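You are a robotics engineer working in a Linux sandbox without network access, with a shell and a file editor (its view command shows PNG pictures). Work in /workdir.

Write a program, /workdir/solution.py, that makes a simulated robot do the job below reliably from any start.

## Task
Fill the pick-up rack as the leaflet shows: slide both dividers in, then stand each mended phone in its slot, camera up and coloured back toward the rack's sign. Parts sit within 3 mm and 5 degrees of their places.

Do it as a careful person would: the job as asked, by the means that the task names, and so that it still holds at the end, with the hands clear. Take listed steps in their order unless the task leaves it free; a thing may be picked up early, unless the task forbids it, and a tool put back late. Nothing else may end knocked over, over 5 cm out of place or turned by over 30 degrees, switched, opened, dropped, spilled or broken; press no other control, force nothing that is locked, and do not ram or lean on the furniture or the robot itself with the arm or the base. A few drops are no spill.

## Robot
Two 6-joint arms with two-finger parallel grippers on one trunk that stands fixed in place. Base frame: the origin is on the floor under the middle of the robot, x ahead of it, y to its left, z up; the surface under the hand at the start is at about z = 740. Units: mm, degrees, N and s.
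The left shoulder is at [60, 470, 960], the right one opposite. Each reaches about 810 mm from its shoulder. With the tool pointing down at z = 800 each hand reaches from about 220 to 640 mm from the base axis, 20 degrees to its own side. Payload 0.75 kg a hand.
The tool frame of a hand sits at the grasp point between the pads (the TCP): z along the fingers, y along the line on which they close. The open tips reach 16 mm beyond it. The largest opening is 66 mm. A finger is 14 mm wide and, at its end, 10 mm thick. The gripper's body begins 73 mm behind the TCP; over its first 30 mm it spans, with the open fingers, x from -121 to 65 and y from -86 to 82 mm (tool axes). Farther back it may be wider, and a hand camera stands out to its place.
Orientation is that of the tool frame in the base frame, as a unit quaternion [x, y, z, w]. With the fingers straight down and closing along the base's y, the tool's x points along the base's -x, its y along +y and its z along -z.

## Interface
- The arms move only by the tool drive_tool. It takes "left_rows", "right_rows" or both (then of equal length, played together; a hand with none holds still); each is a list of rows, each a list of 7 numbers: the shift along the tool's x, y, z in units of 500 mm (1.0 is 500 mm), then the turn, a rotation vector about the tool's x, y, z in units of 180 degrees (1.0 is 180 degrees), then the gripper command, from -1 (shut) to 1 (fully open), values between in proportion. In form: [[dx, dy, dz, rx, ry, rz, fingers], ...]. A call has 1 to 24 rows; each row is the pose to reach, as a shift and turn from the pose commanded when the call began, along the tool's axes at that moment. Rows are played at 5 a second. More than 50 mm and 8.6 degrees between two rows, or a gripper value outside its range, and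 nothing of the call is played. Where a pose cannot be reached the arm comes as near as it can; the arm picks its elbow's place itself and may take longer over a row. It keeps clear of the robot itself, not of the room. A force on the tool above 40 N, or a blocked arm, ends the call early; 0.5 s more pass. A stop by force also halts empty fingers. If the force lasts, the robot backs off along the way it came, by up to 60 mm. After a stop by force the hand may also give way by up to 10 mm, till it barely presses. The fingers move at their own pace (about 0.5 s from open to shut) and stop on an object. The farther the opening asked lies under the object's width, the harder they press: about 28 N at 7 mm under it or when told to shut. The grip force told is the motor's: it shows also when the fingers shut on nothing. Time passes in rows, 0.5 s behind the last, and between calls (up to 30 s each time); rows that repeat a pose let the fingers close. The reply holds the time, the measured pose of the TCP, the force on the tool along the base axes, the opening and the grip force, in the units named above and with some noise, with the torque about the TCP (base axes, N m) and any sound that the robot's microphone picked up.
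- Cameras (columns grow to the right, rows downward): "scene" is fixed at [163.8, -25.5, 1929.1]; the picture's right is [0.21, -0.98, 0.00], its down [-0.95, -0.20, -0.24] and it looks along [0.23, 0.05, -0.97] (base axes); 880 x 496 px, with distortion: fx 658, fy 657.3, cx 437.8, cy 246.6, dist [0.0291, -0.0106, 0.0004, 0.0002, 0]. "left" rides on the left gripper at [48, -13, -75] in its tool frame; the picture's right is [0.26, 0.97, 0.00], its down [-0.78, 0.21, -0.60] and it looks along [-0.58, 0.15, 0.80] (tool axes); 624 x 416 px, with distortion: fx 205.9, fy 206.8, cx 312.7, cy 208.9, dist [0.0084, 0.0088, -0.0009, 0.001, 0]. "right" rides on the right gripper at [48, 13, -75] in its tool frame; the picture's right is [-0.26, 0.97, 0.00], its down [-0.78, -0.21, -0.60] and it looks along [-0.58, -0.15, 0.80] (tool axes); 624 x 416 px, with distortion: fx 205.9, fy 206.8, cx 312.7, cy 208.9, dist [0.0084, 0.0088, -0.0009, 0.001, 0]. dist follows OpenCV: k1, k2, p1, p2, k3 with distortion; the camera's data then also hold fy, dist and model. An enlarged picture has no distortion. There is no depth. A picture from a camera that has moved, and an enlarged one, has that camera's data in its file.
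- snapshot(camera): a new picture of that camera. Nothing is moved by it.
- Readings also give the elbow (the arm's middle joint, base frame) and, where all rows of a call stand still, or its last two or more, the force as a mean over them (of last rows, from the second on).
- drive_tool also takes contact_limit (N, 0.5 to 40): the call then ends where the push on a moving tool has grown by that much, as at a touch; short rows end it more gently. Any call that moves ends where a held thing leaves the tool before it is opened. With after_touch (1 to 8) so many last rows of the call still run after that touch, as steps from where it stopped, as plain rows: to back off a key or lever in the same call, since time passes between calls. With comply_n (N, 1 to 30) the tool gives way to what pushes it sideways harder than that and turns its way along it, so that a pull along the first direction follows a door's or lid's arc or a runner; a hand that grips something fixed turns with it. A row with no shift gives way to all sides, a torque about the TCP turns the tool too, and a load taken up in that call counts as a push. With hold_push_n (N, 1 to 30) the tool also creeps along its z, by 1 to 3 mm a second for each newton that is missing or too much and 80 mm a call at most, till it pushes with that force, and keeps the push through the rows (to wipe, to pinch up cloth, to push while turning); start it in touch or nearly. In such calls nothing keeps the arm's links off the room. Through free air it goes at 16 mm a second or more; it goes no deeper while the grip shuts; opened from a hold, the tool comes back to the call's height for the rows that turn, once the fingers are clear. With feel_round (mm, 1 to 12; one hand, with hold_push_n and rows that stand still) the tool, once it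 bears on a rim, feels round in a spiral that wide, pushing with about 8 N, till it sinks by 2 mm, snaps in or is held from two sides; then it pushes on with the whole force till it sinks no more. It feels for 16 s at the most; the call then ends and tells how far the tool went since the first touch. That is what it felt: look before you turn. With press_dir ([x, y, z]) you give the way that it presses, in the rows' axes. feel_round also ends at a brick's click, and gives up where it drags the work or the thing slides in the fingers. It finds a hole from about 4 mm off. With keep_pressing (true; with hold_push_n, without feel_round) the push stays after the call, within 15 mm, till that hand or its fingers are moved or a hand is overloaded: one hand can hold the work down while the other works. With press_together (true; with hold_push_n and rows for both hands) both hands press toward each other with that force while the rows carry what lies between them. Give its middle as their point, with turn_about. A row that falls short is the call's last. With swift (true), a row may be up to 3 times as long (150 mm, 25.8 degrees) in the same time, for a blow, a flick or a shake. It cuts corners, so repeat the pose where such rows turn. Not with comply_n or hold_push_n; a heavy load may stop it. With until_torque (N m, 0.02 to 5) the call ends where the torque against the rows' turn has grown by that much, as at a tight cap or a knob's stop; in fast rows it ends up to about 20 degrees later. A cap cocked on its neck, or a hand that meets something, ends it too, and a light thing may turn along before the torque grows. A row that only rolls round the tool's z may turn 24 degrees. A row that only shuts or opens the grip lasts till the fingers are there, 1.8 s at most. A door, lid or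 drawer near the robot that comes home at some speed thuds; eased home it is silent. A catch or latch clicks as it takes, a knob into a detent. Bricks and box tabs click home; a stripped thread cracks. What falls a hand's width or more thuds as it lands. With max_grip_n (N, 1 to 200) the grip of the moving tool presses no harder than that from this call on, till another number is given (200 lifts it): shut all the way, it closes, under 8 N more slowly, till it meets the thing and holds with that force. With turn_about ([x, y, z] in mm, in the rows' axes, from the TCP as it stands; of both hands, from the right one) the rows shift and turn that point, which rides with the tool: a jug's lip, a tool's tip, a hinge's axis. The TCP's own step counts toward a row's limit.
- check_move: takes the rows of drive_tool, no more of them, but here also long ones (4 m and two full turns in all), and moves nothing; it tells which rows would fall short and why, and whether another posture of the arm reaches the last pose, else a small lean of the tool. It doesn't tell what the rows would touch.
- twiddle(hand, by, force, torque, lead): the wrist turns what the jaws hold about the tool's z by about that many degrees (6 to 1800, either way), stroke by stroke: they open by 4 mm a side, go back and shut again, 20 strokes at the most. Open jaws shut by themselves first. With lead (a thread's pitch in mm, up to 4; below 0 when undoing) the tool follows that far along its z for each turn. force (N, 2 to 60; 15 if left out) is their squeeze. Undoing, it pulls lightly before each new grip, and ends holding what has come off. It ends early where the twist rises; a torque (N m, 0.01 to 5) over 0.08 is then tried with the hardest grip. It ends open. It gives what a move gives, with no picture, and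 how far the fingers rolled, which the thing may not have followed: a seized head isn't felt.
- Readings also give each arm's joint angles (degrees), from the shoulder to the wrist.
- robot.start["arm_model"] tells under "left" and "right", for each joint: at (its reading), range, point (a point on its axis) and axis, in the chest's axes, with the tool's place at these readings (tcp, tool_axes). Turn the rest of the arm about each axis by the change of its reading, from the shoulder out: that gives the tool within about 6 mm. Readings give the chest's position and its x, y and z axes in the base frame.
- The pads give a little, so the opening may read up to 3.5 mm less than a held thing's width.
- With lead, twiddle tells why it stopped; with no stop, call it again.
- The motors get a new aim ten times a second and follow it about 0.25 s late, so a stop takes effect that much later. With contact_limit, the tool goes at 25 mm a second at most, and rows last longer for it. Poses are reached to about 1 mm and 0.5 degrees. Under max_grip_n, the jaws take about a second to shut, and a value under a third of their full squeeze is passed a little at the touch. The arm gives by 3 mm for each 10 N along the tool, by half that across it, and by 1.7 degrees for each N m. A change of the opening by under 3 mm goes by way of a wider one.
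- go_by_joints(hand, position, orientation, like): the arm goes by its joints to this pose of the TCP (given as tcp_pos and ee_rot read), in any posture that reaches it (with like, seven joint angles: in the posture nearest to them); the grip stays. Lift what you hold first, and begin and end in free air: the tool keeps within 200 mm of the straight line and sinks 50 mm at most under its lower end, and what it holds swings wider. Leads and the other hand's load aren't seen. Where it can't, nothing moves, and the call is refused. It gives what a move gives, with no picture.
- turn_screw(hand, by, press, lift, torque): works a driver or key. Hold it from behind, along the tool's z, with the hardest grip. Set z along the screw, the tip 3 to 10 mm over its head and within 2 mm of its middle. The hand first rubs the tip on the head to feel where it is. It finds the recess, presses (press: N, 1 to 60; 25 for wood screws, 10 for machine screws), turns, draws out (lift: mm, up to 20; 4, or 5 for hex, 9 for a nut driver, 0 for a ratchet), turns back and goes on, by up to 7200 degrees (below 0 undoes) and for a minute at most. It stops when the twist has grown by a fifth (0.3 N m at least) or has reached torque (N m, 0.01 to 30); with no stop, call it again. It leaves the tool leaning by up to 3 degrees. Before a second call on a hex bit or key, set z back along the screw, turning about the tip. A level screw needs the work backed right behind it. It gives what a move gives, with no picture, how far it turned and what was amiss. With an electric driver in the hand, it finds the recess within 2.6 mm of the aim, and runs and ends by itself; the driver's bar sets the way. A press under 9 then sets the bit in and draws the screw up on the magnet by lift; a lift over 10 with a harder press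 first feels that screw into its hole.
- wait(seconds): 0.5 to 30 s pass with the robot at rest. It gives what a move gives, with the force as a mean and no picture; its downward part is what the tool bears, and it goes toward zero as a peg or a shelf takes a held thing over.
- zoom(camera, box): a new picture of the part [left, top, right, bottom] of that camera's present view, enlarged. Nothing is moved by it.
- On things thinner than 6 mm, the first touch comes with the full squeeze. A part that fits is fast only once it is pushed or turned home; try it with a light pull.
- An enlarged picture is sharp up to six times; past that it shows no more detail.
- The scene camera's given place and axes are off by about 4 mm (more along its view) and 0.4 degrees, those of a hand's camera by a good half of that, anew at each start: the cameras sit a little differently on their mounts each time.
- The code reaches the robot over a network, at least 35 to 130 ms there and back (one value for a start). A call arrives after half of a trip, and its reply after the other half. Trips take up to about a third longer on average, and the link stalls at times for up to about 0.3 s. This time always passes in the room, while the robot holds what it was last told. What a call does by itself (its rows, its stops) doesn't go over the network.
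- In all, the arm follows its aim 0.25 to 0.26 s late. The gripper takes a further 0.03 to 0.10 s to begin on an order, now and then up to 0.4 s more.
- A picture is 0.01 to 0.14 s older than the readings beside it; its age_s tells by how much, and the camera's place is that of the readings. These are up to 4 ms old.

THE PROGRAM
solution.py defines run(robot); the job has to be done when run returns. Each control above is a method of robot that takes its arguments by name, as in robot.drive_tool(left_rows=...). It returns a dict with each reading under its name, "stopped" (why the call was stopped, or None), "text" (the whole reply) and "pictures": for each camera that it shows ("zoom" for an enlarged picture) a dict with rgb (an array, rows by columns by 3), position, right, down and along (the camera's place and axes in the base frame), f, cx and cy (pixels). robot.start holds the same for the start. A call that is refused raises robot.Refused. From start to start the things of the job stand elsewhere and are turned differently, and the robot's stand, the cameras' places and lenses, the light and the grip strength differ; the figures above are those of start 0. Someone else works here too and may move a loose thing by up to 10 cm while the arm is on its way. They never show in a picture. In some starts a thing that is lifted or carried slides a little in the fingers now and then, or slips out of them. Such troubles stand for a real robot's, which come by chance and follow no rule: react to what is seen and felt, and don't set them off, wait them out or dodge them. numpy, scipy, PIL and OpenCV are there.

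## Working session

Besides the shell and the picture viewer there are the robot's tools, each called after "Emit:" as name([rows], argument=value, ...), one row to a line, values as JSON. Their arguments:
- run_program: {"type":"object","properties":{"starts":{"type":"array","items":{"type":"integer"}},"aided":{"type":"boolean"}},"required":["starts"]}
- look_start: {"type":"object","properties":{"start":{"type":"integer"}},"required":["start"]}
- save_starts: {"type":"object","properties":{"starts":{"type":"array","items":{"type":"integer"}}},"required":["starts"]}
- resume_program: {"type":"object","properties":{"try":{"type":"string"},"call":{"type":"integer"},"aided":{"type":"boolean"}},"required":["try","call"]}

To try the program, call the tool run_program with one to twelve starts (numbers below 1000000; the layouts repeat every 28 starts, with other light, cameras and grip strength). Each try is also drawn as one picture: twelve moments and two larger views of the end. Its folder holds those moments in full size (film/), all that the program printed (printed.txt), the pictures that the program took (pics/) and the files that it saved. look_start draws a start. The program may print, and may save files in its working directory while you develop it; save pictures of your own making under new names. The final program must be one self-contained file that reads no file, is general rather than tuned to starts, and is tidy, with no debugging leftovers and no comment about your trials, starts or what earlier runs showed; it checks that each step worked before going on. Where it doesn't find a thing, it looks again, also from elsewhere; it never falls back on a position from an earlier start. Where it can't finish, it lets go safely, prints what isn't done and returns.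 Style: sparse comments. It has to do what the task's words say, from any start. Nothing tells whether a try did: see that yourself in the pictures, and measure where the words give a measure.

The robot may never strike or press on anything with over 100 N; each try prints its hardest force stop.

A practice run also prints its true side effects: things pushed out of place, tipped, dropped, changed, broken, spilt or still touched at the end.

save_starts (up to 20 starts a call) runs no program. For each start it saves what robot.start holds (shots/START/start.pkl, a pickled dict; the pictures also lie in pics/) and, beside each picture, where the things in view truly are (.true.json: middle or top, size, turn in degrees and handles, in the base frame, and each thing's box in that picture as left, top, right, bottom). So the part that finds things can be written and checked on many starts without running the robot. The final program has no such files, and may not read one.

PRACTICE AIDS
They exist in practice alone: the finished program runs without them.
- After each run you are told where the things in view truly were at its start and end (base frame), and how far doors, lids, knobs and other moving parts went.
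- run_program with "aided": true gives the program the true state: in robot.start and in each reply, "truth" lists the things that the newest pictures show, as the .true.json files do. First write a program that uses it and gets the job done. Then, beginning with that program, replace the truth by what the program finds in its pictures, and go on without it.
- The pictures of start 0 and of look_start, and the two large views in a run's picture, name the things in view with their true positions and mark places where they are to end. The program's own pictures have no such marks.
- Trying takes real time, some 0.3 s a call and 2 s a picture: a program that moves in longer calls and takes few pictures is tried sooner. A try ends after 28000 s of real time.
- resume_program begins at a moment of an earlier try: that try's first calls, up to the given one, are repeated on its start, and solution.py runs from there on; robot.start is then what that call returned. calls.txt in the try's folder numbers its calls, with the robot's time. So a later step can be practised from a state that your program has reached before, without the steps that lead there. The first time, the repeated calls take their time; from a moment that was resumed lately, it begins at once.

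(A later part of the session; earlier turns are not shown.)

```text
truly, at the end (base frame, mm): pick-up rack middle [532.0, -201.0, 788.0], turned -5.0 degrees; rack divider middle [490.0, -197.0, 800.0], turned -5.0 degrees; rack divider middle [573.0, -205.0, 800.0], turned -5.0 degrees; white mended phone middle [453.0, -156.0, 846.0], turned -5.0 degrees; blue mended phone middle [536.0, -161.0, 846.0], turned -5.0 degrees; orange mended phone middle [617.0, -168.0, 846.0], turned -5.0 degrees; green mended phone middle [447.0, -192.0, 828.0], turned -5.0 degrees; pink mended phone middle [530.0, -201.0, 828.0], turned -5.0 degrees; black mended phone middle [614.0, -208.0, 828.0], turned -5.0 degrees; red mended phone middle [443.0, -235.0, 810.0], turned -5.0 degrees; yellow mended phone middle [529.0, -240.0, 810.0], turned -5.0 degrees; purple mended phone middle [612.0, -249.0, 810.0], turned -5.0 degrees; mailer right front ear middle [317.0, 705.0, 741.0], turned to -0.0 degrees (shut 90.0, open 0.0); mailer right outer wall middle [405.0, 694.0, 741.0], turned to -0.0 degrees (shut 90.0, open 0.0); mailer front wall middle [316.0, 825.0, 741.0], turned to 0.0 degrees (shut 90.0, open 0.0); mailer right wall top middle [405.0, 658.0, 741.0], turned to 0.0 degrees (shut 90.0, open 0.0)
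truly, parts that move: mailer right front ear turns from 90 (shut) to 0 (open) degrees: -0 at the start, -0 to -0 on the way, -0 at the end; mailer right outer wall turns from 90 (shut) to 0 (open) degrees: -0 at the start, -0 to -0 on the way, -0 at the end; mailer right wall top turns from 90 (shut) to 0 (open) degrees: 0 at the start, 0 to 0 on the way, 0 at the end; mailer front wall turns from 90 (shut) to 0 (open) degrees: 0 at the start, 0 to 0 on the way, 0 at the end
The rack is filled.
calls 614 real 1216 sim 898.3

start 2836: the program ran to its end; ended at 1146 s after 761 calls; force stops 0; side effects: none; picture: runs/037_start2836/film.png
truly, at the start (base frame, mm): pick-up rack middle [591.0, -259.0, 788.0], turned 59.0 degrees; rack divider middle [370.0, -54.0, 796.0], turned -88.0 degrees; rack divider middle [372.0, -94.0, 796.0], turned -88.0 degrees; white mended phone middle [378.0, 198.0, 755.0], turned -88.0 degrees; blue mended phone middle [543.0, 223.0, 755.0], turned 83.0 degrees; orange mended phone middle [378.0, 18.0, 755.0], turned -89.0 degrees; green mended phone middle [532.0, 43.0, 755.0], turned -96.0 degrees; pink mended phone middle [352.0, 322.0, 752.0], turned 99.0 degrees; black mended phone middle [563.0, 343.0, 752.0], turned 77.0 degrees; red mended phone middle [338.0, -241.0, 744.0], turned -83.0 degrees; yellow mended phone middle [537.0, 133.0, 755.0], turned -96.0 degrees; purple mended phone middle [526.0, -46.0, 755.0], turned -92.0 degrees; short phone mat middle [378.0, 153.0, 745.0], turned -90.0 degrees; divider stand middle [371.0, -75.0, 752.0], turned -88.0 degrees; long phone mat middle [537.0, 133.0, 745.0], turned -94.0 degrees; charger middle [328.0, 434.0, 750.0], turned -94.0 degrees
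truly, at the end (base frame, mm): pick-up rack middle [564.0, -270.0, 788.0], turned 59.0 degrees; rack divider middle [542.0, -305.0, 800.0], turned 59.0 degrees; rack divider middle [585.0, -234.0, 800.0], turned 59.0 degrees; white mended phone middle [487.0, -322.0, 846.0], turned 60.0 degrees; blue mended phone middle [529.0, -248.0, 846.0], turned 59.0 degrees; orange mended phone middle [571.0, -177.0, 846.0], turned 59.0 degrees; green mended phone middle [519.0, -342.0, 828.0], turned 59.0 degrees; pink mended phone middle [563.0, -268.0, 828.0], turned 60.0 degrees; black mended phone middle [608.0, -197.0, 828.0], turned 59.0 degrees; red mended phone middle [555.0, -361.0, 810.0], turned 60.0 degrees; yellow mended phone middle [598.0, -290.0, 810.0], turned 59.0 degrees; purple mended phone middle [641.0, -217.0, 810.0], turned 59.0 degrees; mailer right front ear middle [317.0, 705.0, 741.0], turned to -0.0 degrees (shut 90.0, open 0.0); mailer right outer wall middle [405.0, 694.0, 741.0], turned to -0.0 degrees (shut 90.0, open 0.0); mailer right wall top middle [405.0, 658.0, 741.0], turned to 0.0 degrees (shut 90.0, open 0.0); mailer front wall middle [316.0, 825.0, 741.0], turned to 0.0 degrees (shut 90.0, open 0.0)
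truly, parts that move: mailer right front ear turns from 90 (shut) to 0 (open) degrees: -0 at the start, -0 to -0 on the way, -0 at the end; mailer right outer wall turns from 90 (shut) to 0 (open) degrees: -0 at the start, -0 to -0 on the way, -0 at the end; mailer right wall top turns from 90 (shut) to 0 (open) degrees: 0 at the start, 0 to 0 on the way, 0 at the end; mailer front wall turns from 90 (shut) to 0 (open) degrees: 0 at the start, 0 to 0 on the way, 0 at the end; mailer right inner wall turns from 90 (shut) to 0 (open) degrees: 0 at the start, 0 to 0 on the way, 0 at the end
Trying again: the fingers do not get round the black phone.
Trying again: the fingers do not get round the black phone.
The rack is filled.
calls 761 real 1501 sim 1145.8

start 2838: the program ran to its end; ended at 878 s after 602 calls; force stops 0; side effects: none; picture: runs/037_start2838/film.png
truly, at the start (base frame, mm): pick-up rack middle [494.0, -357.0, 788.0], turned -24.0 degrees; rack divider middle [346.0, -165.0, 796.0], turned -105.0 degrees; rack divider middle [335.0, -203.0, 796.0], turned -105.0 degrees; white mended phone middle [315.0, 178.0, 755.0], turned -68.0 degrees; blue mended phone middle [599.0, 174.0, 755.0], turned 76.0 degrees; orange mended phone middle [356.0, -14.0, 755.0], turned -91.0 degrees; green mended phone middle [566.0, -3.0, 755.0], turned -103.0 degrees; pink mended phone middle [315.0, 282.0, 753.0], turned 95.0 degrees; black mended phone middle [616.0, 263.0, 755.0], turned 76.0 degrees; red mended phone middle [360.0, 76.0, 755.0], turned 89.0 degrees; yellow mended phone middle [582.0, 86.0, 755.0], turned -103.0 degrees; purple mended phone middle [620.0, -159.0, 746.0], turned 144.0 degrees; short phone mat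 middle [361.0, 121.0, 745.0], turned -92.0 degrees; divider stand middle [340.0, -186.0, 752.0], turned -105.0 degrees; long phone mat middle [582.0, 86.0, 745.0], turned -101.0 degrees; charger middle [328.0, 384.0, 750.0], turned -94.0 degrees
truly, at the end (base frame, mm): pick-up rack middle [494.0, -357.0, 788.0], turned -24.0 degrees; rack divider middle [457.0, -340.0, 800.0], turned -24.0 degrees; rack divider middle [533.0, -375.0, 800.0], turned -24.0 degrees; white mended phone middle [433.0, -287.0, 846.0], turned -24.0 degrees; blue mended phone middle [512.0, -319.0, 846.0], turned -24.0 degrees; orange mended phone middle [588.0, -354.0, 846.0], turned -24.0 degrees; green mended phone middle [418.0, -323.0, 828.0], turned -24.0 degrees; pink mended phone middle [493.0, -358.0, 828.0], turned -24.0 degrees; black mended phone middle [571.0, -391.0, 828.0], turned -24.0 degrees; red mended phone middle [402.0, -360.0, 810.0], turned -24.0 degrees; yellow mended phone middle [478.0, -394.0, 810.0], turned -24.0 degrees; purple mended phone middle [555.0, -428.0, 810.0], turned -24.0 degrees; mailer right front ear middle [317.0, 655.0, 741.0], turned to -0.0 degrees (shut 90.0, open 0.0); mailer front wall middle [316.0, 775.0, 741.0], turned to 0.0 degrees (shut 90.0, open 0.0); mailer right outer wall middle [405.0, 644.0, 741.0], turned to -0.0 degrees (shut 90.0, open 0.0); mailer middle [405.0, 775.0, 741.0], turned -90.0 degrees
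truly, parts that move: mailer right front ear turns from 90 (shut) to 0 (open) degrees: -0 at the start, -0 to -0 on the way, -0 at the end; mailer front wall turns from 90 (shut) to 0 (open) degrees: 0 at the start, 0 to 0 on the way, 0 at the end; mailer right outer wall turns from 90 (shut) to 0 (open) degrees: -0 at the start, -0 to -0 on the way, -0 at the end; mailer right inner wall turns from 90 (shut) to 0 (open) degrees: 0 at the start, 0 to 0 on the way, 0 at the end
The rack is filled.
calls 602 real 1209 sim 877.7

start 2839: the program ran to its end; ended at 1121 s after 735 calls; force stops 0; side effects: none; picture: runs/037_start2839/film.png
truly, at the start (base frame, mm): pick-up rack middle [561.0, -438.0, 788.0], turned -16.0 degrees; rack divider middle [386.0, -198.0, 796.0], turned -83.0 degrees; rack divider middle [391.0, -237.0, 796.0], turned -83.0 degrees; white mended phone middle [383.0, 135.0, 755.0], turned -85.0 degrees; blue mended phone middle [631.0, 30.0, 755.0], turned 75.0 degrees; orange mended phone middle [392.0, -45.0, 755.0], turned -86.0 degrees; green mended phone middle [594.0, -146.0, 755.0], turned -104.0 degrees; pink mended phone middle [379.0, 224.0, 755.0], turned -85.0 degrees; black mended phone middle [649.0, 118.0, 755.0], turned 75.0 degrees; red mended phone middle [387.0, 45.0, 755.0], turned 94.0 degrees; yellow mended phone middle [613.0, -58.0, 755.0], turned -104.0 degrees; purple mended phone middle [576.0, -234.0, 755.0], turned -100.0 degrees; short phone mat middle [385.0, 90.0, 745.0], turned -87.0 degrees; divider stand middle [388.0, -219.0, 752.0], turned -83.0 degrees; long phone mat middle [613.0, -58.0, 745.0], turned -102.0 degrees; charger middle [378.0, 334.0, 750.0], turned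 -94.0 degrees
truly, at the end (base frame, mm): pick-up rack middle [561.0, -438.0, 788.0], turned -16.0 degrees; rack divider middle [521.0, -427.0, 800.0], turned -16.0 degrees; rack divider middle [602.0, -450.0, 800.0], turned -16.0 degrees; white mended phone middle [492.0, -378.0, 846.0], turned -16.0 degrees; blue mended phone middle [573.0, -401.0, 846.0], turned -17.0 degrees; orange mended phone middle [654.0, -424.0, 846.0], turned -16.0 degrees; green mended phone middle [482.0, -416.0, 828.0], turned -16.0 degrees; pink mended phone middle [560.0, -438.0, 828.0], turned -16.0 degrees; black mended phone middle [641.0, -461.0, 828.0], turned -16.0 degrees; red mended phone middle [470.0, -454.0, 810.0], turned -16.0 degrees; yellow mended phone middle [551.0, -477.0, 810.0], turned -16.0 degrees; purple mended phone middle [631.0, -499.0, 810.0], turned -17.0 degrees; mailer front wall middle [366.0, 725.0, 741.0], turned to 0.0 degrees (shut 90.0, open 0.0); mailer right front ear middle [367.0, 605.0, 741.0], turned to -0.0 degrees (shut 90.0, open 0.0); mailer middle [455.0, 725.0, 741.0], turned -90.0 degrees; mailer left front ear middle [367.0, 845.0, 741.0], turned to -0.0 degrees (shut 90.0, open 0.0)
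truly, parts that move: mailer front wall turns from 90 (shut) to 0 (open) degrees: 0 at the start, 0 to 0 on the way, 0 at the end; mailer right front ear turns from 90 (shut) to 0 (open) degrees: -0 at the start, -0 to -0 on the way, -0 at the end; mailer left front ear turns from 90 (shut) to 0 (open) degrees: -0 at the start, -0 to -0 on the way, -0 at the end; mailer right inner wall turns from 90 (shut) to 0 (open) degrees: 0 at the start, 0 to 0 on the way, 0 at the end; mailer right wall top turns from 90 (shut) to 0 (open) degrees: 0 at the start, 0 to 0 on the way, 0 at the end; mailer right outer wall turns from 90 (shut) to 0 (open) degrees: -0 at the start, -0 to -0 on the way, -0 at the end; mailer right lid wing turns from 90 (shut) to 0 (open) degrees: 0 at the start, 0 to 0 on the way, 0 at the end; mailer right back ear turns from 90 (shut) to 0 (open) degrees: 0 at the start, 0 to 0 on the way, 0 at the end
The rack is filled.
calls 735 real 1454 sim 1120.8

start 2840: the program ran to its end; ended at 928 s after 643 calls; force stops 0; side effects: none; picture: runs/037_start2840/film.png
truly, at the start (base frame, mm): pick-up rack middle [385.0, -297.0, 788.0], turned 177.0 degrees; rack divider middle [379.0, -95.0, 796.0], turned -90.0 degrees; rack divider middle [379.0, -135.0, 796.0], turned -90.0 degrees; white mended phone middle [386.0, 159.0, 755.0], turned -92.0 degrees; blue mended phone middle [639.0, 164.0, 755.0], turned -95.0 degrees; orange mended phone middle [374.0, -20.0, 755.0], turned -93.0 degrees; green mended phone middle [622.0, -363.0, 744.0], turned -171.0 degrees; pink mended phone middle [336.0, 275.0, 753.0], turned 46.0 degrees; black mended phone middle [629.0, 276.0, 755.0], turned 173.0 degrees; red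 mended phone middle [380.0, 70.0, 755.0], turned 87.0 degrees; yellow mended phone middle [553.0, 23.0, 755.0], turned -161.0 degrees; purple mended phone middle [547.0, -103.0, 755.0], turned 91.0 degrees; short phone mat middle [383.0, 114.0, 745.0], turned -94.0 degrees; divider stand middle [379.0, -117.0, 752.0], turned -90.0 degrees; long phone mat middle [586.0, 79.0, 745.0], turned -96.0 degrees; charger middle [328.0, 384.0, 750.0], turned -94.0 degrees
truly, at the end (base frame, mm): pick-up rack middle [385.0, -297.0, 788.0], turned 177.0 degrees; rack divider middle [428.0, -299.0, 800.0], turned 177.0 degrees; rack divider middle [343.0, -295.0, 800.0], turned 177.0 degrees; white mended phone middle [467.0, -341.0, 846.0], turned 176.0 degrees; blue mended phone middle [383.0, -338.0, 846.0], turned 177.0 degrees; orange mended phone middle [300.0, -334.0, 846.0], turned 176.0 degrees; green mended phone middle [468.0, -302.0, 828.0], turned 177.0 degrees; pink mended phone middle [384.0, -299.0, 828.0], turned 177.0 degrees; black mended phone middle [302.0, -291.0, 828.0], turned 176.0 degrees; red mended phone middle [470.0, -261.0, 810.0], turned 177.0 degrees; yellow mended phone middle [388.0, -256.0, 810.0], turned 177.0 degrees; purple mended phone middle [305.0, -252.0, 810.0], turned 177.0 degrees; mailer right front ear middle [317.0, 655.0, 741.0], turned to -0.0 degrees (shut 90.0, open 0.0); mailer front wall middle [316.0, 775.0, 741.0], turned to 0.0 degrees (shut 90.0, open 0.0); mailer right outer wall middle [405.0, 644.0, 741.0], turned to -0.0 degrees (shut 90.0, open 0.0); mailer middle [405.0, 775.0, 741.0], turned -90.0 degrees
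truly, parts that move: mailer right front ear turns from 90 (shut) to 0 (open) degrees: -0 at the start, -0 to -0 on the way, -0 at the end; mailer front wall turns from 90 (shut) to 0 (open) degrees: 0 at the start, 0 to 0 on the way, 0 at the end; mailer right outer wall turns from 90 (shut) to 0 (open) degrees: -0 at the start, -0 to -0 on the way, -0 at the end; mailer right back ear turns from 90 (shut) to 0 (open) degrees: 0 at the start, 0 to 0 on the way, 0 at the end; mailer right lid wing turns from 90 (shut) to 0 (open) degrees: 0 at the start, 0 to 0 on the way, 0 at the end
Trying again: the red phone has left the left hand.
The rack is filled.
calls 643 real 1281 sim 927.9

start 2841: the program ran to its end; ended at 1305 s after 971 calls; force stops 0; side effects: none; picture: runs/037_start2841/film.png
truly, at the start (base frame, mm): pick-up rack middle [439.0, -276.0, 788.0], turned 0.0 degrees; rack divider middle [336.0, -131.0, 796.0], turned -105.0 degrees; rack divider middle [326.0, -170.0, 796.0], turned -105.0 degrees; white mended phone middle [359.0, 152.0, 755.0], turned -83.0 degrees; blue mended phone middle [526.0, 117.0, 755.0], turned 90.0 degrees; orange mended phone middle [375.0, -27.0, 755.0], turned -84.0 degrees; green mended phone middle [536.0, -63.0, 755.0], turned -89.0 degrees; pink mended phone middle [397.0, 279.0, 753.0], turned -55.0 degrees; black mended phone middle [570.0, 242.0, 753.0], turned -62.0 degrees; red mended phone middle [367.0, 63.0, 755.0], turned 96.0 degrees; yellow mended phone middle [531.0, 27.0, 755.0], turned -89.0 degrees; purple mended phone middle [627.0, -153.0, 751.0], turned -99.0 degrees; short phone mat middle [363.0, 108.0, 745.0], turned -85.0 degrees; long phone mat middle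 [531.0, 27.0, 745.0], turned -87.0 degrees; divider stand middle [330.0, -152.0, 752.0], turned -105.0 degrees; charger middle [328.0, 384.0, 750.0], turned -94.0 degrees
truly, at the end (base frame, mm): pick-up rack middle [440.0, -275.0, 788.0], turned 0.0 degrees; rack divider middle [398.0, -275.0, 800.0], turned 0.0 degrees; rack divider middle [481.0, -276.0, 800.0], turned 0.0 degrees; white mended phone middle [356.0, -234.0, 846.0], turned 0.0 degrees; blue mended phone middle [439.0, -236.0, 846.0], turned 1.0 degrees; orange mended phone middle [523.0, -234.0, 846.0], turned 0.0 degrees; green mended phone middle [356.0, -275.0, 828.0], turned 2.0 degrees; pink mended phone middle [440.0, -274.0, 828.0], turned 0.0 degrees; black mended phone middle [522.0, -274.0, 828.0], turned 0.0 degrees; red mended phone middle [356.0, -315.0, 810.0], turned 0.0 degrees; yellow mended phone middle [439.0, -314.0, 810.0], turned 0.0 degrees; purple mended phone middle [523.0, -313.0, 810.0], turned 0.0 degrees; mailer right outer wall middle [405.0, 644.0, 741.0], turned to -0.0 degrees (shut 90.0, open 0.0); mailer middle [405.0, 775.0, 741.0], turned -90.0 degrees; mailer right wall top middle [405.0, 608.0, 741.0], turned to 0.0 degrees (shut 90.0, open 0.0); mailer right inner wall middle [405.0, 573.0, 741.0], turned to 0.0 degrees (shut 90.0, open 0.0)
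truly, parts that move: mailer right outer wall turns from 90 (shut) to 0 (open) degrees: -0 at the start, -0 to -0 on the way, -0 at the end; mailer right wall top turns from 90 (shut) to 0 (open) degrees: 0 at the start, 0 to 0 on the way, 0 at the end; mailer right inner wall turns from 90 (shut) to 0 (open) degrees: 0 at the start, 0 to 0 on the way, 0 at the end; mailer right front ear turns from 90 (shut) to 0 (open) degrees: -0 at the start, -0 to -0 on the way, -0 at the end; mailer front wall turns from 90 (shut) to 0 (open) degrees: 0 at the start, 0 to 0 on the way, 0 at the end
Trying again: the orange phone has left the left hand.
Trying again: the pink phone has left the left hand.
Trying again: the pink phone has left the left hand.
Trying again: the left arm was stopped on its way.
Trying again: the pink phone has left the left hand.
Trying again: the green phone lies askew in the right hand.
Trying again: the green phone lies askew in the right hand.
Trying again: the rack is not where it was.
The rack is filled.
calls 971 real 1688 sim 1305.2
```

```bash
cd /workdir/dev; grep -n -E '^ > |^[A-Z]|STOPPED|HOLD' ../runs/037_start2834/dbg.txt | cut -c1-130 | head -60
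```

```text
19: > calibrate 20 t 9.3 right rack 
41:Trying again: the rack is not where it was.
42: > recover 42 t 63.8
64: > calibrate 60 t 69.1 right rack 
78: > calibrate 78 t 122.4 left pink phone 
106: > draw_rack_near 107 t 149.1
107: > fetch 107 t 149.1 green phone
108: > pick 107 t 149.1 green phone
109: > drag 108 t 149.1 green phone
115: > search 116 t 192.5 green phone
118: > pick 120 t 200.2 left divider
130:  HOLD right flat final tip [ 0.  21.  82.4] dir [ -0.   0. -10.] q [  39.   26.   96.   -3.   61. -145.]
134: > insert 133 t 218.7 left divider
148: > seat 145 t 231.0 left divider
152: > review 148 t 235.3 left divider
162: > pick 152 t 240.5 right divider
174:  HOLD right flat final tip [-0.  21.3 82.9] dir [  0.  -0. -10.] q [44. 31. 87. -5. 66. 41.]
178: > insert 164 t 254.7 right divider
221:Trying again: the right divider does not go in.
222: > recover 201 t 289.6
231: > put_back 209 t 294.1 right
236: > recover 213 t 310.3
312: > search 254 t 314.4 right divider
333: > review 265 t 314.4 right divider
346:Trying again: the right divider does not stand in its slot.
347: > recover 271 t 355.9
417: > search 310 t 360.2 right divider
523:Trying again: the right divider is not to be seen.
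524: > recover 370 t 429.7
594: > search 409 t 437.6 right divider
657: > pick 444 t 486.4 right divider
661:Trying again: the right divider is not where it was.
662: > recover 446 t 495.7
736: > search 487 t 499.4 right divider
822:Trying again: the right divider is not to be seen.
823: > recover 537 t 559.7
893: > search 576 t 567.0 right divider
999:Leaving it for now: the right divider is not to be seen.
1001: > draw_rack_near 637 t 639.7
1002: > search 637 t 639.7 right divider
1085: > pick 684 t 669.7 right divider
1087:Trying again: no place for the right camera to look from.
1088: > recover 685 t 677.7
1161: > search 725 t 677.7 right divider
1267:Trying again: the right divider is not to be seen.
1268: > recover 785 t 745.1
1338: > search 824 t 753.0 right divider
1401: > pick 859 t 798.8 right divider
1405:Trying again: the right divider is not where it was.
1406: > recover 861 t 807.0
1480: > search 902 t 811.2 right divider
1563: > pick 949 t 867.5 right divider
1565:Trying again: no place for the right camera to look from.
1566: > recover 950 t 875.5
1639: > search 990 t 875.5 right divider
1743:Trying again: the right divider is not to be seen.
1744: > recover 1049 t 939.5
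1814: > search 1088 t 948.5 right divider
1920:Leaving it for now: the right divider is not to be seen.
1922: > draw_rack_near 1149 t 1027.7
```

View /workdir/runs/037_start2834/film.png

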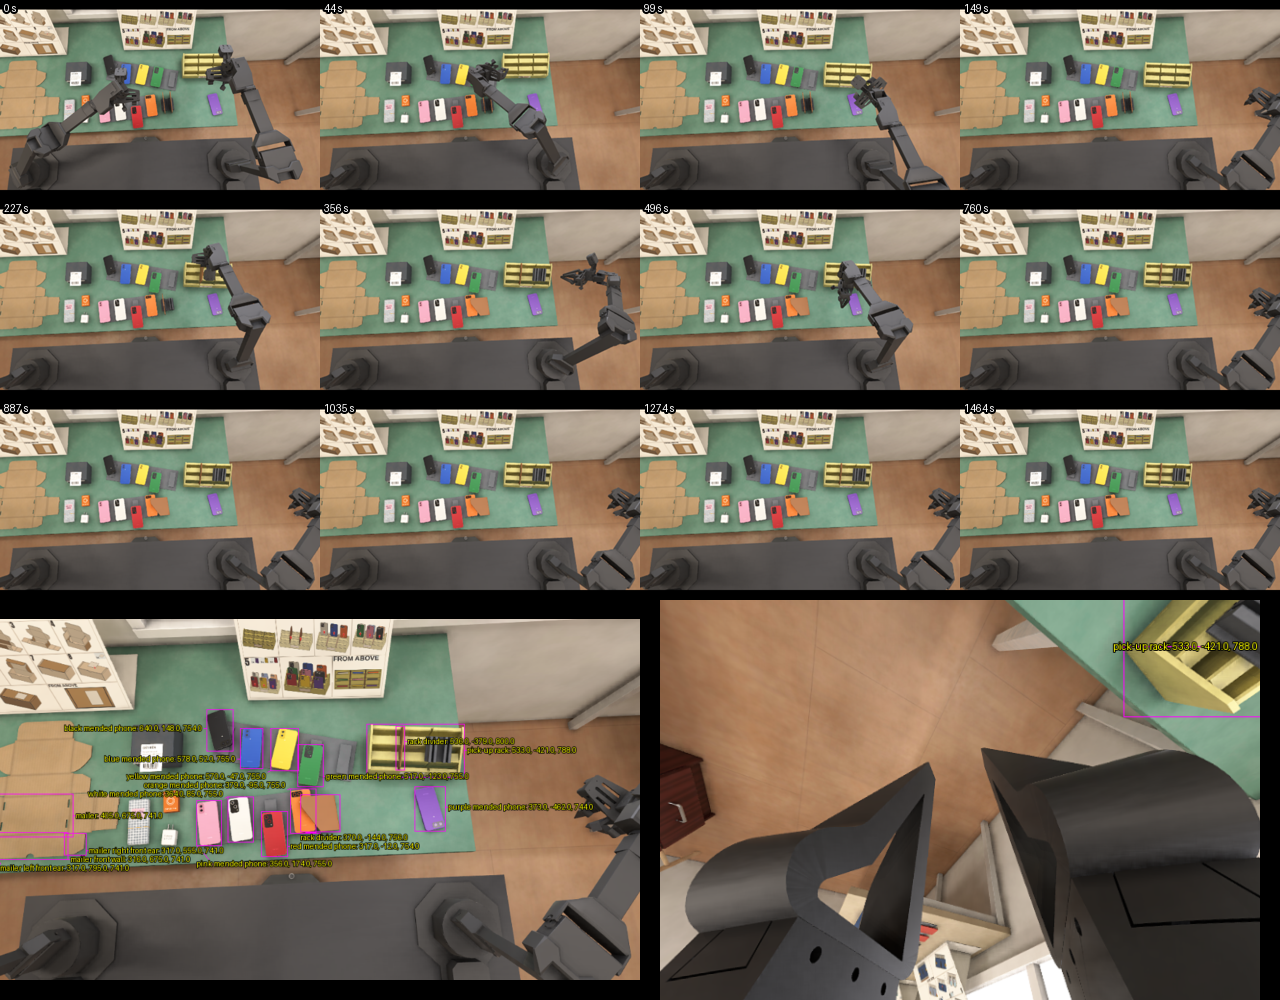

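```bash
cd /workdir/dev; sed -n 118,236p ../runs/037_start2834/dbg.txt | cut -c1-170; ls ../runs/037_start2834/ | grep -E '_c1(5[0-9]|6[0-9]|7[0-9])' | tr '\n' ' '; cat mont.py
```

```text
 > pick 120 t 200.2 left divider
    go c120-121 right at [ 399.8 -331.7  899.4] q [ -3.  16. 119.  57.  70. -20.] off [-1.8  0.2 -1.  -0.2 -0.1 -0.2] w 0.0
  f092 c122 right left divider q 0.45 n 155 col 0.2 d [-0.5 -0.8  2.7 -0.   0.6  0.3] 
  f093 c122 right left divider q 0.36 n 145 col 0.1 d [-0.3 -0.9  4.1 -0.1  1.   0.3] 
    go c122-124 right at [ 400.1 -200.8  913.8] q [  39.   20.   91.   -2.   71. -146.] off [ 0.1  0.5  0.3  0.  -0.1 -0.1] w 25.7
  f094 c125 right left divider q 0.83 n 94 col 0.7 d [ 0.   0.7  0.6 -0.2 -0.5  0. ] 
    line c126 right off [-0.7  1.1 -1.8  0.2  0.1  0. ] F [2.4 0.7 6.5] w 25.7
  f095 c127 right left divider q 0.84 n 92 col 0.5 d [-0.3  0.4  0.6 -0.3 -0.   0. ] 
    line c128 right off [-0.8  0.6 -1.2  0.2  0.1 -0. ] F [2.7 1.9 6. ] w 25.7
    line c129 right off [-0.2 -0.1 -1.   0.2  0.1  0.1] F [3.  2.6 6.3] w 25.7
    line c130 right off [-0.  -0.4  0.6  0.1  0.1  0.1] F [2.3 1.7 5.5] w 25.7
    grip c131 right 0 w 2.3 26.1
  HOLD right flat final tip [ 0.  21.  82.4] dir [ -0.   0. -10.] q [  39.   26.   96.   -3.   61. -145.]
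    line c132 right off [-1.   0.4 -0.2  0.2  0.1 -0. ] F [-1.1 -0.7 -9.8] w 2.3 foot [-157.7 -166.6   41.2]
  f096 c133 right left divider q 0.85 n 57 col 0.3 d [ 0.1 -0.5  0.1 -0.5  0.1  0. ] 
  f097 c133 right left divider q 0.85 n 57 col 0.3 d [ 0.1 -0.5  0.2 -0.6  0.1  0. ] 
 > insert 133 t 218.7 left divider
    go c133-134 right at [ 554.5 -377.   958.2] q [  11.   31.   65.   -2.   85. -164.] off [ 1.5 -0.6  4.2 -0.1 -0.  -0.2] w 2.3
  f098 c135 right left divider q 0.77 n 57 col 0.2 d [ 0.3 -0.6  0.2 -0.6 -0.   0.1] 
  f099 c135 right left divider q 0.77 n 56 col 0.2 d [ 0.3 -0.7  0.3 -0.7 -0.   0.1] 
  f100 c136 right rack q 0.72 n 1343 d [ 1.  -0.5  0.7 -0.5 -0.3 -0. ] 
    line c137 right off [ 0.7 -0.8 -0.4  0.1 -0.1 -0.1] F [23.2  4.   1.2] w 2.3 foot [-0.9 -2.6 91.4]
    line c138 right off [ 0.  -0.3 -0.8  0.   0.2  0.3] F [23.3  4.9  1.6] w 2.3 foot [-0.5 -2.7 91.7]
    line c139 right off [-0.3 -0.3  0.8  0.   0.1  0.1] F [3.8 0.6 7.2] w 2.3 foot [-0.4 -3.1 74.2]
    line c140 right off [ 0.3 -0.5  1.6  0.1  0.2  0.1] F [4.2 0.3 5.6] w 2.3 foot [-0.7 -2.4 65.3]
    line c141 right off [-1.5 -0.2  1.6 -0.2 -0.3 -0.1] F [-17.8  -4.1  -0.3] w 2.3 foot [ 0.   0.1 50.4]
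    line c142 right off [-1.  -0.1 -1.4 -0.2 -0.2 -0.2] F [3.7 2.6 4.9] w 2.3 foot [ 0.3  0.7 34.3]
    line c143 right off [-1.   0.7 -1.   0.1 -0.2 -0.1] F [3.6 2.3 5.8] w 2.3 foot [ 0.5  0.7 26.9]
    line c144 right off [-0.6 -0.4 -1.   0.1 -0.2  0. ] F [6.2 0.6 5.1] w 2.3 foot [-0.6  1.  19. ]
    line c145 right off [ 0.1  0.6 -0.6  0.1 -0.  -0. ] F [-17.4  -3.1  -1.3] w 2.3 foot [0.5 0.  6.6]
 > seat 145 t 231.0 left divider
    line c146 right off [ 0.7 -0.3 -3.4  0.   0.3 -0. ] F [-19.5  -2.3   3.2] w 2.3 foot [-0.3  1.1  0.8]
    grip c147 right 21.0 w 21.4 0.1
    line c148 right off [-0.1 -0.6  0.9 -0.  -0.1 -0.1] F [-1.6 -0.5 -8.4] w 21.4
 > review 148 t 235.3 left divider
    go c148-149 right at [ 509.1 -463.2  939. ] q [ -14.   16.  100.   39.   63. -142.] off [-1.3 -0.5 -1.2  0.1  0.1 -0.1] w 21.4
  f101 c150 right rack q 0.76 n 587 d [-0.3 -0.7  0.  -0.1  0.   0.4] 
  f102 c150 right left divider q 0.84 n 56 col 0.5 d [-0.2 -0.6 -0.3 -0.3 -0.  -0.2] 
  CHECK left divider [-0.2 -0.4 -0.3] 0.5 mm 0.4 deg 
    go c150-151 right at [ 522.8 -466.8  938.9] q [ -14.   22.   91.   36.   72. -141.] off [-0.4  1.8  0.7 -0.1  0.   0.2] w 21.4
  f103 c152 right rack q 0.69 n 647 d [ 0.2 -0.1  0.9  0.   0.1 -0.2] 
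  f104 c152 right left divider q 0.82 n 49 col 0.7 d [-0.1 -0.4 -0.6 -0.2  0.  -0.2] 
  CHECK left divider [-0.1 -0.3 -0.6] 0.6 mm 0.3 deg 
  AGREED left divider [-0.1 -0.3 -0.4] 0.5 mm 0.3 deg 
 > pick 152 t 240.5 right divider
    go c152-153 right at [ 424.1 -286.5  891.4] q [   5.   30.   98.   50.   84. -128.] off [-0.9 -0.5  0.1  0.1 -0.2 -0. ] w 21.4
  f105 c154 right right divider q 0.45 n 124 col 0.1 d [0.3 6.8 4.5 0.  0.9 0.8] 
  f106 c154 right right divider q 0.89 n 121 col 0.2 d [-1.2 -7.1  4.  -0.1 -0.2  0.4] 
    go c154-155 right at [ 397.3 -157.7  913.5] q [44. 25. 82. -3. 75. 40.] off [ 0.3  0.3 -2.  -0.  -0.  -0.1] w 26.1
  f107 c156 right right divider q 0.90 n 125 col 0.5 d [ 1.5  0.2  0.3 -0.  -1.7  0.3] 
    line c157 right off [-1.5 -0.7  0.3  0.1 -0.1 -0.1] F [3.7 2.3 6.6] w 26.1
  f108 c158 right right divider q 0.89 n 116 col 0.5 d [ 0.  -0.2  0.2  0.   0.   0. ] 
    line c159 right off [-0.   0.6 -1.2  0.1  0.2 -0. ] F [2.9 2.1 6.7] w 26.1
    line c160 right off [-0.3 -0.9  0.2 -0.1  0.1  0.1] F [2.3 3.7 5.4] w 26.1
    line c161 right off [-0.3 -1.1  0.2  0.2  0.1  0.2] F [3.7 2.4 6.2] w 26.1
    grip c162 right 0 w 2.2 25.6
  HOLD right flat final tip [-0.  21.3 82.9] dir [  0.  -0. -10.] q [44. 31. 87. -5. 66. 41.]
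    line c163 right off [ 0.5 -0.6  2.3  0.2  0.1  0. ] F [ -0.5  -0.5 -10.5] w 2.2 foot [-277.3 -177.9   38.3]
  f109 c164 right right divider q 0.89 n 96 col 0.5 d [ 1.4 -0.5  0.2 -0.3 -0.7 -0.3] 
  f110 c164 right right divider q 0.89 n 101 col 0.5 d [ 1.1 -4.3  1.8 -2.1 -0.7 -0.6] 
 > insert 164 t 254.7 right divider
    go c164-165 right at [ 555.4 -461.6  957.8] q [ 1. 30. 67. -1. 85.  5.] off [ 0.1  1.7  1.1  0.1  0.2 -0.2] w 2.2
  f111 c166 right right divider q 0.86 n 98 col 0.6 d [ 1.6 -0.2  0.1 -0.1 -0.8 -0.1] 
  f112 c166 right right divider q 0.85 n 99 col 0.6 d [ 1.4  0.7  2.1 -0.4 -0.8 -0.1] 
  f113 c167 right rack q 0.62 n 834 d [-0.4  1.3  0.8 -0.1  0.  -0.1] 
    line c168 right off [-0.5 -1.1  3.6 -0.   0.5  0.4] F [23.9  0.4 -0.3] w 2.2 foot [ 0.8 -3.3 87.6]
    line c169 right off [-0.2  1.5  2.  -0.1  0.2  0.1] F [15.6 -0.1 -4.7] w 2.2 foot [-1.6 -3.1 89.1]
    line c170 right off [ 0.9 -1.2 -0.6 -0.1  0.4 -0. ] F [ 3.6 -0.6 -8.4] w 2.2 foot [  1.1  -4.6 102.7]
    line c171 right off [ 0.2 -1.2  1.5 -0.1  0.   0. ] F [ 3.6 -0.5  4.9] w 2.2 foot [ 1.  -3.2 89.5]
    line c172 right off [-0.4 -0.6 -2.9 -0.  -0.5  0.1] F [10.2 -0.8 14. ] w 2.2 foot [ 0.5 -1.8 77.7]
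    line c173 right off [ 0.3 -0.6 -1.6 -0.  -0.4  0. ] F [ -1.5  -0.2 -10.2] w 2.2 foot [  0.5  -2.7 109.5]
  f114 c174 right right divider q 0.88 n 99 col 0.5 d [ 0.7 -0.9  0.3 -0.5 -0.3  0.2] 
  f115 c174 right right divider q 0.88 n 101 col 0.5 d [ 0.5 -2.5  2.  -1.9 -0.2  0.1] 
  f116 c175 right rack q 0.64 n 879 d [ 0.4  0.2  0.4  0.  -0.1  0. ] 
    line c176 right off [-0.4  0.4 -2.2 -0.  -0.4 -0.2] F [21.9 -0.6  1.5] w 2.2 foot [-0.3 -3.7 93.1]
    line c177 right off [ 0.6  0.3 -2.7 -0.  -0.4 -0.1] F [ 2.9 -0.3 11.5] w 2.2 foot [-0.3 -4.6 77.5]
    line c178 right off [-2.2  0.6 -9.6 -0.1 -1.3  0.1] F [13.   0.4 20.3] w 2.2 foot [-0.8 -0.8 76.3]
    line c179 right off [ 1.   0.8 -1.2  0.1 -0.1 -0. ] F [-0.8 -1.3 -8.8] w 2.2 foot [ -0.6  -5.4 109.1]
  f117 c180 right right divider q 0.88 n 96 col 0.5 d [ 0.9 -1.9  0.5 -1.  -0.2  0.5] 
  f118 c180 right right divider q 0.88 n 101 col 0.5 d [ 0.5 -6.6  2.8 -3.9 -0.2  0.2] 
  f119 c181 right rack q 0.65 n 880 d [-0.4 -0.6  0.   0.  -0.   0.1] 
    line c182 right off [ 3.1  1.   2.2  0.1 -0.1 -0.2] F [3.7 1.5 6.6] w 2.2 foot [ 0.8 -6.8 88.6]
    line c183 right off [ 1.9  0.1  2.4  0.   0.4 -0. ] F [-14.9   0.8  -2.1] w 2.2 foot [ 1.4 -6.3 88.6]
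    line c184 right off [ 0.6 -0.3 -2.1 -0.2 -0.3  0.1] F [10.4  1.4 15.7] w 2.2 foot [ 1.5 -4.2 76.9]
    line c185 right off [-3.6 -0.8 -9.1 -0.3 -1.4  0.1] F [11.1  1.5 20.6] w 2.1 foot [ 1.9  1.3 76. ]
    line c186 right off [-0.6 -1.1 -0.6 -0.2 -0.4 -0.1] F [-0.7 -0.3 -9.6] w 2.2 foot [  2.3  -2.7 108.5]
  f120 c187 right right divider q 0.85 n 99 col 0.6 d [ 0.9 -2.8  0.8 -1.5 -0.1  0.8] 
  f121 c187 right right divider q 0.88 n 104 col 0.6 d [  0.5 -10.8   4.2  -6.   -0.2   0.3] 
  f122 c188 right rack q 0.64 n 856 d [ 0.1  0.5 -0.5  0.1 -0.1  0. ] 
    line c189 right off [-2.1 -2.  -1.9  0.  -0.4 -0.2] F [22.  -2.2  1.7] w 2.2 foot [ 0.7 -2.5 93. ]
    line c190 right off [-1.2 -1.3 -1.3  0.  -0.4 -0.2] F [20.6 -0.8  1.5] w 2.2 foot [-0.1 -3.3 92.3]
    line c191 right off [-0.5  0.2 -0.5  0.3 -0.3  0.3] F [-1.3 -1.6 -8.6] w 2.2 foot [ -1.3  -4.  102.4]
    line c192 right off [-1.1 -0.9  0.5  0.   0.2 -0.1] F [3.2 0.5 6.6] w 2.2 foot [-0.5 -4.3 90.7]
    line c193 right off [-1.7 -1.7 -1.6 -0.  -0.1 -0. ] F [ 5.8 -1.2 11.9] w 2.2 foot [ 0.2 -3.4 76.7]
    line c194 right off [-3.9 -0.6 -8.7 -0.2 -1.1  0. ] F [10.2 -1.3 20.4] w 2.2 foot [-1.1 -0.2 75.8]
    line c195 right off [ 2.6  1.1 -2.4 -0.1 -0.4  0.4] F [-1.5 -1.1 -9.2] w 2.2 foot [ -3.   -7.1 110. ]
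  f123 c196 right right divider q 0.83 n 98 col 0.6 d [ 1.6 -3.4  1.  -1.9 -0.4  1.1] 
  f124 c196 right right divider q 0.87 n 104 col 0.6 d [  0.9 -12.9   7.   -8.7  -0.4   0.3] 
  f125 c197 right rack q 0.67 n 828 d [ 0.4 -1.1 -0.7 -0.  -0.1 -0. ] 
    line c198 right off [ 0.4  0.5 -1.7 -0.1  0.2 -0.1] F [18.5  0.8  0.5] w 2.2 foot [-0.5 -7.  92.6]
    line c199 right off [-1.8  0.3 -3.5  0.  -0.4  0.4] F [ 6.3 -0.1 13.2] w 2.2 foot [-0.5 -4.5 78.8]
    line c200 right off [ -6.3   0.8 -10.   -0.1  -1.6   0.1] F [ 9.4  0.9 19.3] w 2.2 foot [-1.   0.3 77.9]
    line c201 right off [-0.5  0.3 -0.4 -0.2 -0.3 -0. ] F [-0.1  0.5 -9.5] w 2.2 foot [ -0.6  -5.1 108.5]
Trying again: the right divider does not go in.
 > recover 201 t 289.6
    go c201-202 right at [309.2  10.4 972.9] q [62. 35. 56. -0. 84.  7.] off [ 0.5 -1.4  1.8  0.1 -0.2  0.3] w 2.2
  f126 c204 scene rack q 0.62 n 1937 d [-0.8 -0.1  2.6  0.1  0.   0. ] 
  f127 c204 scene rack q 0.61 n 1932 d [-0.7  0.1  2.3  0.2  0.   0. ] 
  f128 c205 scene blue phone q 0.88 n 209 col 0.1 plain 0.99 end 2.03 d [-0.7  1.2 -3.2 -0.1 -0.1  0. ] 
  f129 c206 scene green phone q 0.85 n 170 col 0.2 plain 0.98 end 2.46 d [-0.3  1.2 -3.7  0.2  0.  -0. ] 
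  f130 c207 scene black phone q 0.82 n 200 col 0.3 plain 0.99 end 2.29 d [ 1.  -1.7 -2.7  0.   0.1 -0. ] 
  f131 c208 scene yellow phone q 0.91 n 209 col 0.4 plain 1.00 end 3.30 d [-0.3  0.8 -2.  -0.2  0.1  0. ] 
  f132 c209 scene purple phone q 0.88 n 199 col 0.6 plain 0.99 end 1.93 d [-2.1 -0.9 -6.5  1.  -0.3  0.2] 
 > put_back 209 t 294.1 right
    go c209-210 right at [ 396.4 -159.1  893.2] q [ 46.  23.  91. -11.  63.  46.] off [ 0.3 -0.8  0.9 -0.2 -0.   0.2] w 2.2
    line c211 right off [ 0.1  1.1  0.6  0.3 -0.1  0.1] F [3.9 2.5 5.1] w 2.2
    grip c212 right 26.0 w 26.3 0.1
    line c213 right off [-0.2  1.1 -1.4  0.3 -0.1  0.1] F [-1.7 -1.7 -8.9] w 26.3
 > recover 213 t 310.3
f101_c150.jpg f102_c150.jpg f103_c152.jpg f104_c152.jpg f105_c154.jpg f106_c154.jpg f107_c156.jpg f108_c158.jpg f109_c164.jpg f110_c164.jpg f111_c166.jpg f112_c166.jpg f113_c167.jpg f114_c174.jpg f115_c174.jpg f116_c175.jpg f2323_c1500.jpg f2324_c1500.jpg f2325_c1501.jpg f2326_c1501.jpg f2327_c1502.jpg f2328_c1502.jpg f2329_c1503.jpg f2330_c1503.jpg f2331_c1504.jpg f2332_c1504.jpg f2333_c1505.jpg f2334_c1505.jpg f2335_c1506.jpg f2336_c1506.jpg f2337_c1509.jpg f2338_c1509.jpg f2339_c1510.jpg f2340_c1511.jpg f2341_c1512.jpg f2342_c1512.jpg f2343_c1512.jpg f2344_c1513.jpg f2345_c1513.jpg f2346_c1513.jpg f2347_c1514.jpg f2348_c1515.jpg f2349_c1515.jpg f2350_c1515.jpg f2351_c1516.jpg f2352_c1517.jpg f2353_c1518.jpg f2354_c1519.jpg f2355_c1520.jpg f2356_c1521.jpg f2357_c1522.jpg f2358_c1522.jpg f2359_c1523.jpg f2360_c1523.jpg f2361_c1524.jpg f2362_c1524.jpg f2363_c1525.jpg f2364_c1525.jpg f2365_c1526.jpg f2366_c1526.jpg f2367_c1527.jpg f2368_c1527.jpg f2369_c1528.jpg f2370_c1528.jpg f2371_c1529.jpg f2372_c1529.jpg f2373_c1530.jpg f2374_c1530.jpg f2375_c1531.jpg f2376_c1531.jpg f2377_c1532.jpg f2378_c1532.jpg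 f2379_c1532.jpg f2380_c1533.jpg f2381_c1533.jpg f2382_c1533.jpg f2383_c1534.jpg f2384_c1535.jpg f2385_c1536.jpg f2386_c1536.jpg f2387_c1537.jpg f2388_c1537.jpg f2389_c1538.jpg f2390_c1538.jpg f2391_c1539.jpg f2392_c1539.jpg f2393_c1540.jpg f2394_c1540.jpg f2395_c1541.jpg f2396_c1541.jpg f2397_c1542.jpg f2398_c1542.jpg f2399_c1543.jpg f2400_c1543.jpg f2401_c1544.jpg f2402_c1544.jpg f2403_c1545.jpg f2404_c1545.jpg f2405_c1545.jpg f2406_c1547.jpg f2407_c1547.jpg f2408_c1548.jpg f2409_c1548.jpg f2410_c1549.jpg f2411_c1549.jpg f2412_c1550.jpg f2413_c1550.jpg f2414_c1551.jpg f2415_c1551.jpg f2416_c1552.jpg f2417_c1552.jpg f2418_c1553.jpg f2419_c1553.jpg f2420_c1554.jpg f2421_c1554.jpg f2422_c1555.jpg f2423_c1555.jpg f2424_c1556.jpg f2425_c1556.jpg f2426_c1559.jpg f2427_c1559.jpg f2428_c1560.jpg f2429_c1560.jpg f2430_c1561.jpg f2431_c1561.jpg f2432_c1562.jpg f2433_c1562.jpg f2434_c1563.jpg f2435_c1563.jpg f2436_c1564.jpg f2437_c1564.jpg f2438_c1565.jpg f2439_c1565.jpg f2440_c1566.jpg f2441_c1566.jpg f2442_c1567.jpg f2443_c1567.jpg f2444_c1568.jpg f2445_c1568.jpg f2446_c1571.jpg f2447_c1571.jpg f2448_c1572.jpg f2449_c1572.jpg f2450_c1573.jpg f2451_c1573.jpg f2452_c1574.jpg f2453_c1574.jpg f2454_c1575.jpg f2455_c1575.jpg f2456_c1576.jpg f2457_c1576.jpg f2458_c1577.jpg f2459_c1577.jpg f2460_c1578.jpg f2461_c1578.jpg f2462_c1579.jpg f2463_c1579.jpg f2464_c1580.jpg f2465_c1580.jpg f2466_c1584.jpg f2467_c1584.jpg f2468_c1585.jpg f2469_c1585.jpg f2470_c1586.jpg f2471_c1586.jpg f2472_c1587.jpg f2473_c1587.jpg f2474_c1588.jpg f2475_c1588.jpg f2476_c1589.jpg f2477_c1589.jpg f2478_c1590.jpg f2479_c1590.jpg f2480_c1591.jpg f2481_c1591.jpg f2482_c1592.jpg f2483_c1592.jpg f2484_c1593.jpg f2485_c1593.jpg f2486_c1596.jpg f2487_c1596.jpg f2488_c1597.jpg f2489_c1597.jpg f2490_c1598.jpg f2491_c1598.jpg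 f2492_c1599.jpg f2493_c1599.jpg f2494_c1600.jpg f2495_c1600.jpg f2496_c1601.jpg f2497_c1601.jpg f2498_c1602.jpg f2499_c1602.jpg f2500_c1603.jpg f2501_c1603.jpg f2502_c1604.jpg f2503_c1604.jpg f2504_c1605.jpg f2505_c1605.jpg f2506_c1608.jpg f2507_c1608.jpg f2508_c1609.jpg f2509_c1610.jpg f2510_c1611.jpg f2511_c1611.jpg f2512_c1611.jpg f2513_c1612.jpg f2514_c1612.jpg f2515_c1612.jpg f2516_c1613.jpg f2517_c1614.jpg f2518_c1614.jpg f2519_c1614.jpg f2520_c1615.jpg f2521_c1616.jpg f2522_c1617.jpg f2523_c1618.jpg f2524_c1619.jpg f2525_c1620.jpg f2526_c1621.jpg f2527_c1621.jpg f2528_c1622.jpg f2529_c1622.jpg f2530_c1623.jpg f2531_c1623.jpg f2532_c1624.jpg f2533_c1624.jpg f2534_c1625.jpg f2535_c1625.jpg f2536_c1626.jpg f2537_c1626.jpg f2538_c1627.jpg f2539_c1627.jpg f2540_c1628.jpg f2541_c1628.jpg f2542_c1629.jpg f2543_c1629.jpg f2544_c1630.jpg f2545_c1630.jpg f2546_c1631.jpg f2547_c1631.jpg f2548_c1631.jpg f2549_c1632.jpg f2550_c1632.jpg f2551_c1632.jpg f2552_c1633.jpg f2553_c1634.jpg f2554_c1635.jpg f2555_c1635.jpg f2556_c1636.jpg f2557_c1636.jpg f2558_c1637.jpg f2559_c1637.jpg f2560_c1638.jpg f2561_c1638.jpg f2562_c1639.jpg f2563_c1639.jpg f2564_c1640.jpg f2565_c1640.jpg f2566_c1641.jpg f2567_c1641.jpg f2568_c1642.jpg f2569_c1642.jpg f2570_c1643.jpg f2571_c1643.jpg f2572_c1644.jpg f2573_c1644.jpg f2574_c1644.jpg f2575_c1646.jpg f2576_c1646.jpg f2577_c1647.jpg f2578_c1647.jpg f2579_c1648.jpg f2580_c1648.jpg f2581_c1649.jpg f2582_c1649.jpg f2583_c1650.jpg f2584_c1650.jpg f2585_c1651.jpg f2586_c1651.jpg f2587_c1652.jpg f2588_c1652.jpg f2589_c1653.jpg f2590_c1653.jpg f2591_c1654.jpg f2592_c1654.jpg f2593_c1655.jpg f2594_c1655.jpg f2595_c1658.jpg f2596_c1658.jpg f2597_c1659.jpg f2598_c1659.jpg f2599_c1660.jpg f2600_c1660.jpg f2601_c1661.jpg f2602_c1661.jpg f2603_c1662.jpg f2604_c1662.jpg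 f2605_c1663.jpg f2606_c1663.jpg f2607_c1664.jpg f2608_c1664.jpg f2609_c1665.jpg f2610_c1665.jpg f2611_c1666.jpg f2612_c1666.jpg f2613_c1667.jpg f2614_c1667.jpg f2615_c1669.jpg f2616_c1669.jpg import sys,cv2,numpy as np
def mont(files,out,cols=2,w=880):
    ims=[]
    for f in files:
        im=cv2.imread(f) if isinstance(f,str) else f
        im=cv2.resize(im,(w,int(im.shape[0]*w/im.shape[1])),interpolation=cv2.INTER_AREA)
        if isinstance(f,str): cv2.putText(im,f.split('/')[-1][:-4],(5,16),0,.55,(0,0,255),1)
        ims.append(im)
    h=max(i.shape[0] for i in ims)
    ims=[np.vstack([i,np.zeros((h-i.shape[0],w,3),np.uint8)]) for i in ims]
    while len(ims)%cols: ims.append(np.zeros_like(ims[0]))
    cv2.imwrite(out,np.vstack([np.hstack(ims[i:i+cols]) for i in range(0,len(ims),cols)]))
if __name__=='__main__':
    mont(sys.argv[3:],'/workdir/pics/m.png',int(sys.argv[1]),int(sys.argv[2]))
```

```bash
cd /workdir/runs/037_start2834; python3 /workdir/dev/mont.py 4 400 f092_c122.jpg f094_c125.jpg f096_c133.jpg f098_c135.jpg f106_c154.jpg f108_c158.jpg f109_c164.jpg f111_c166.jpg f113_c167.jpg f114_c174.jpg f116_c175.jpg f126_c204.jpg
```

```text
(no output)
```

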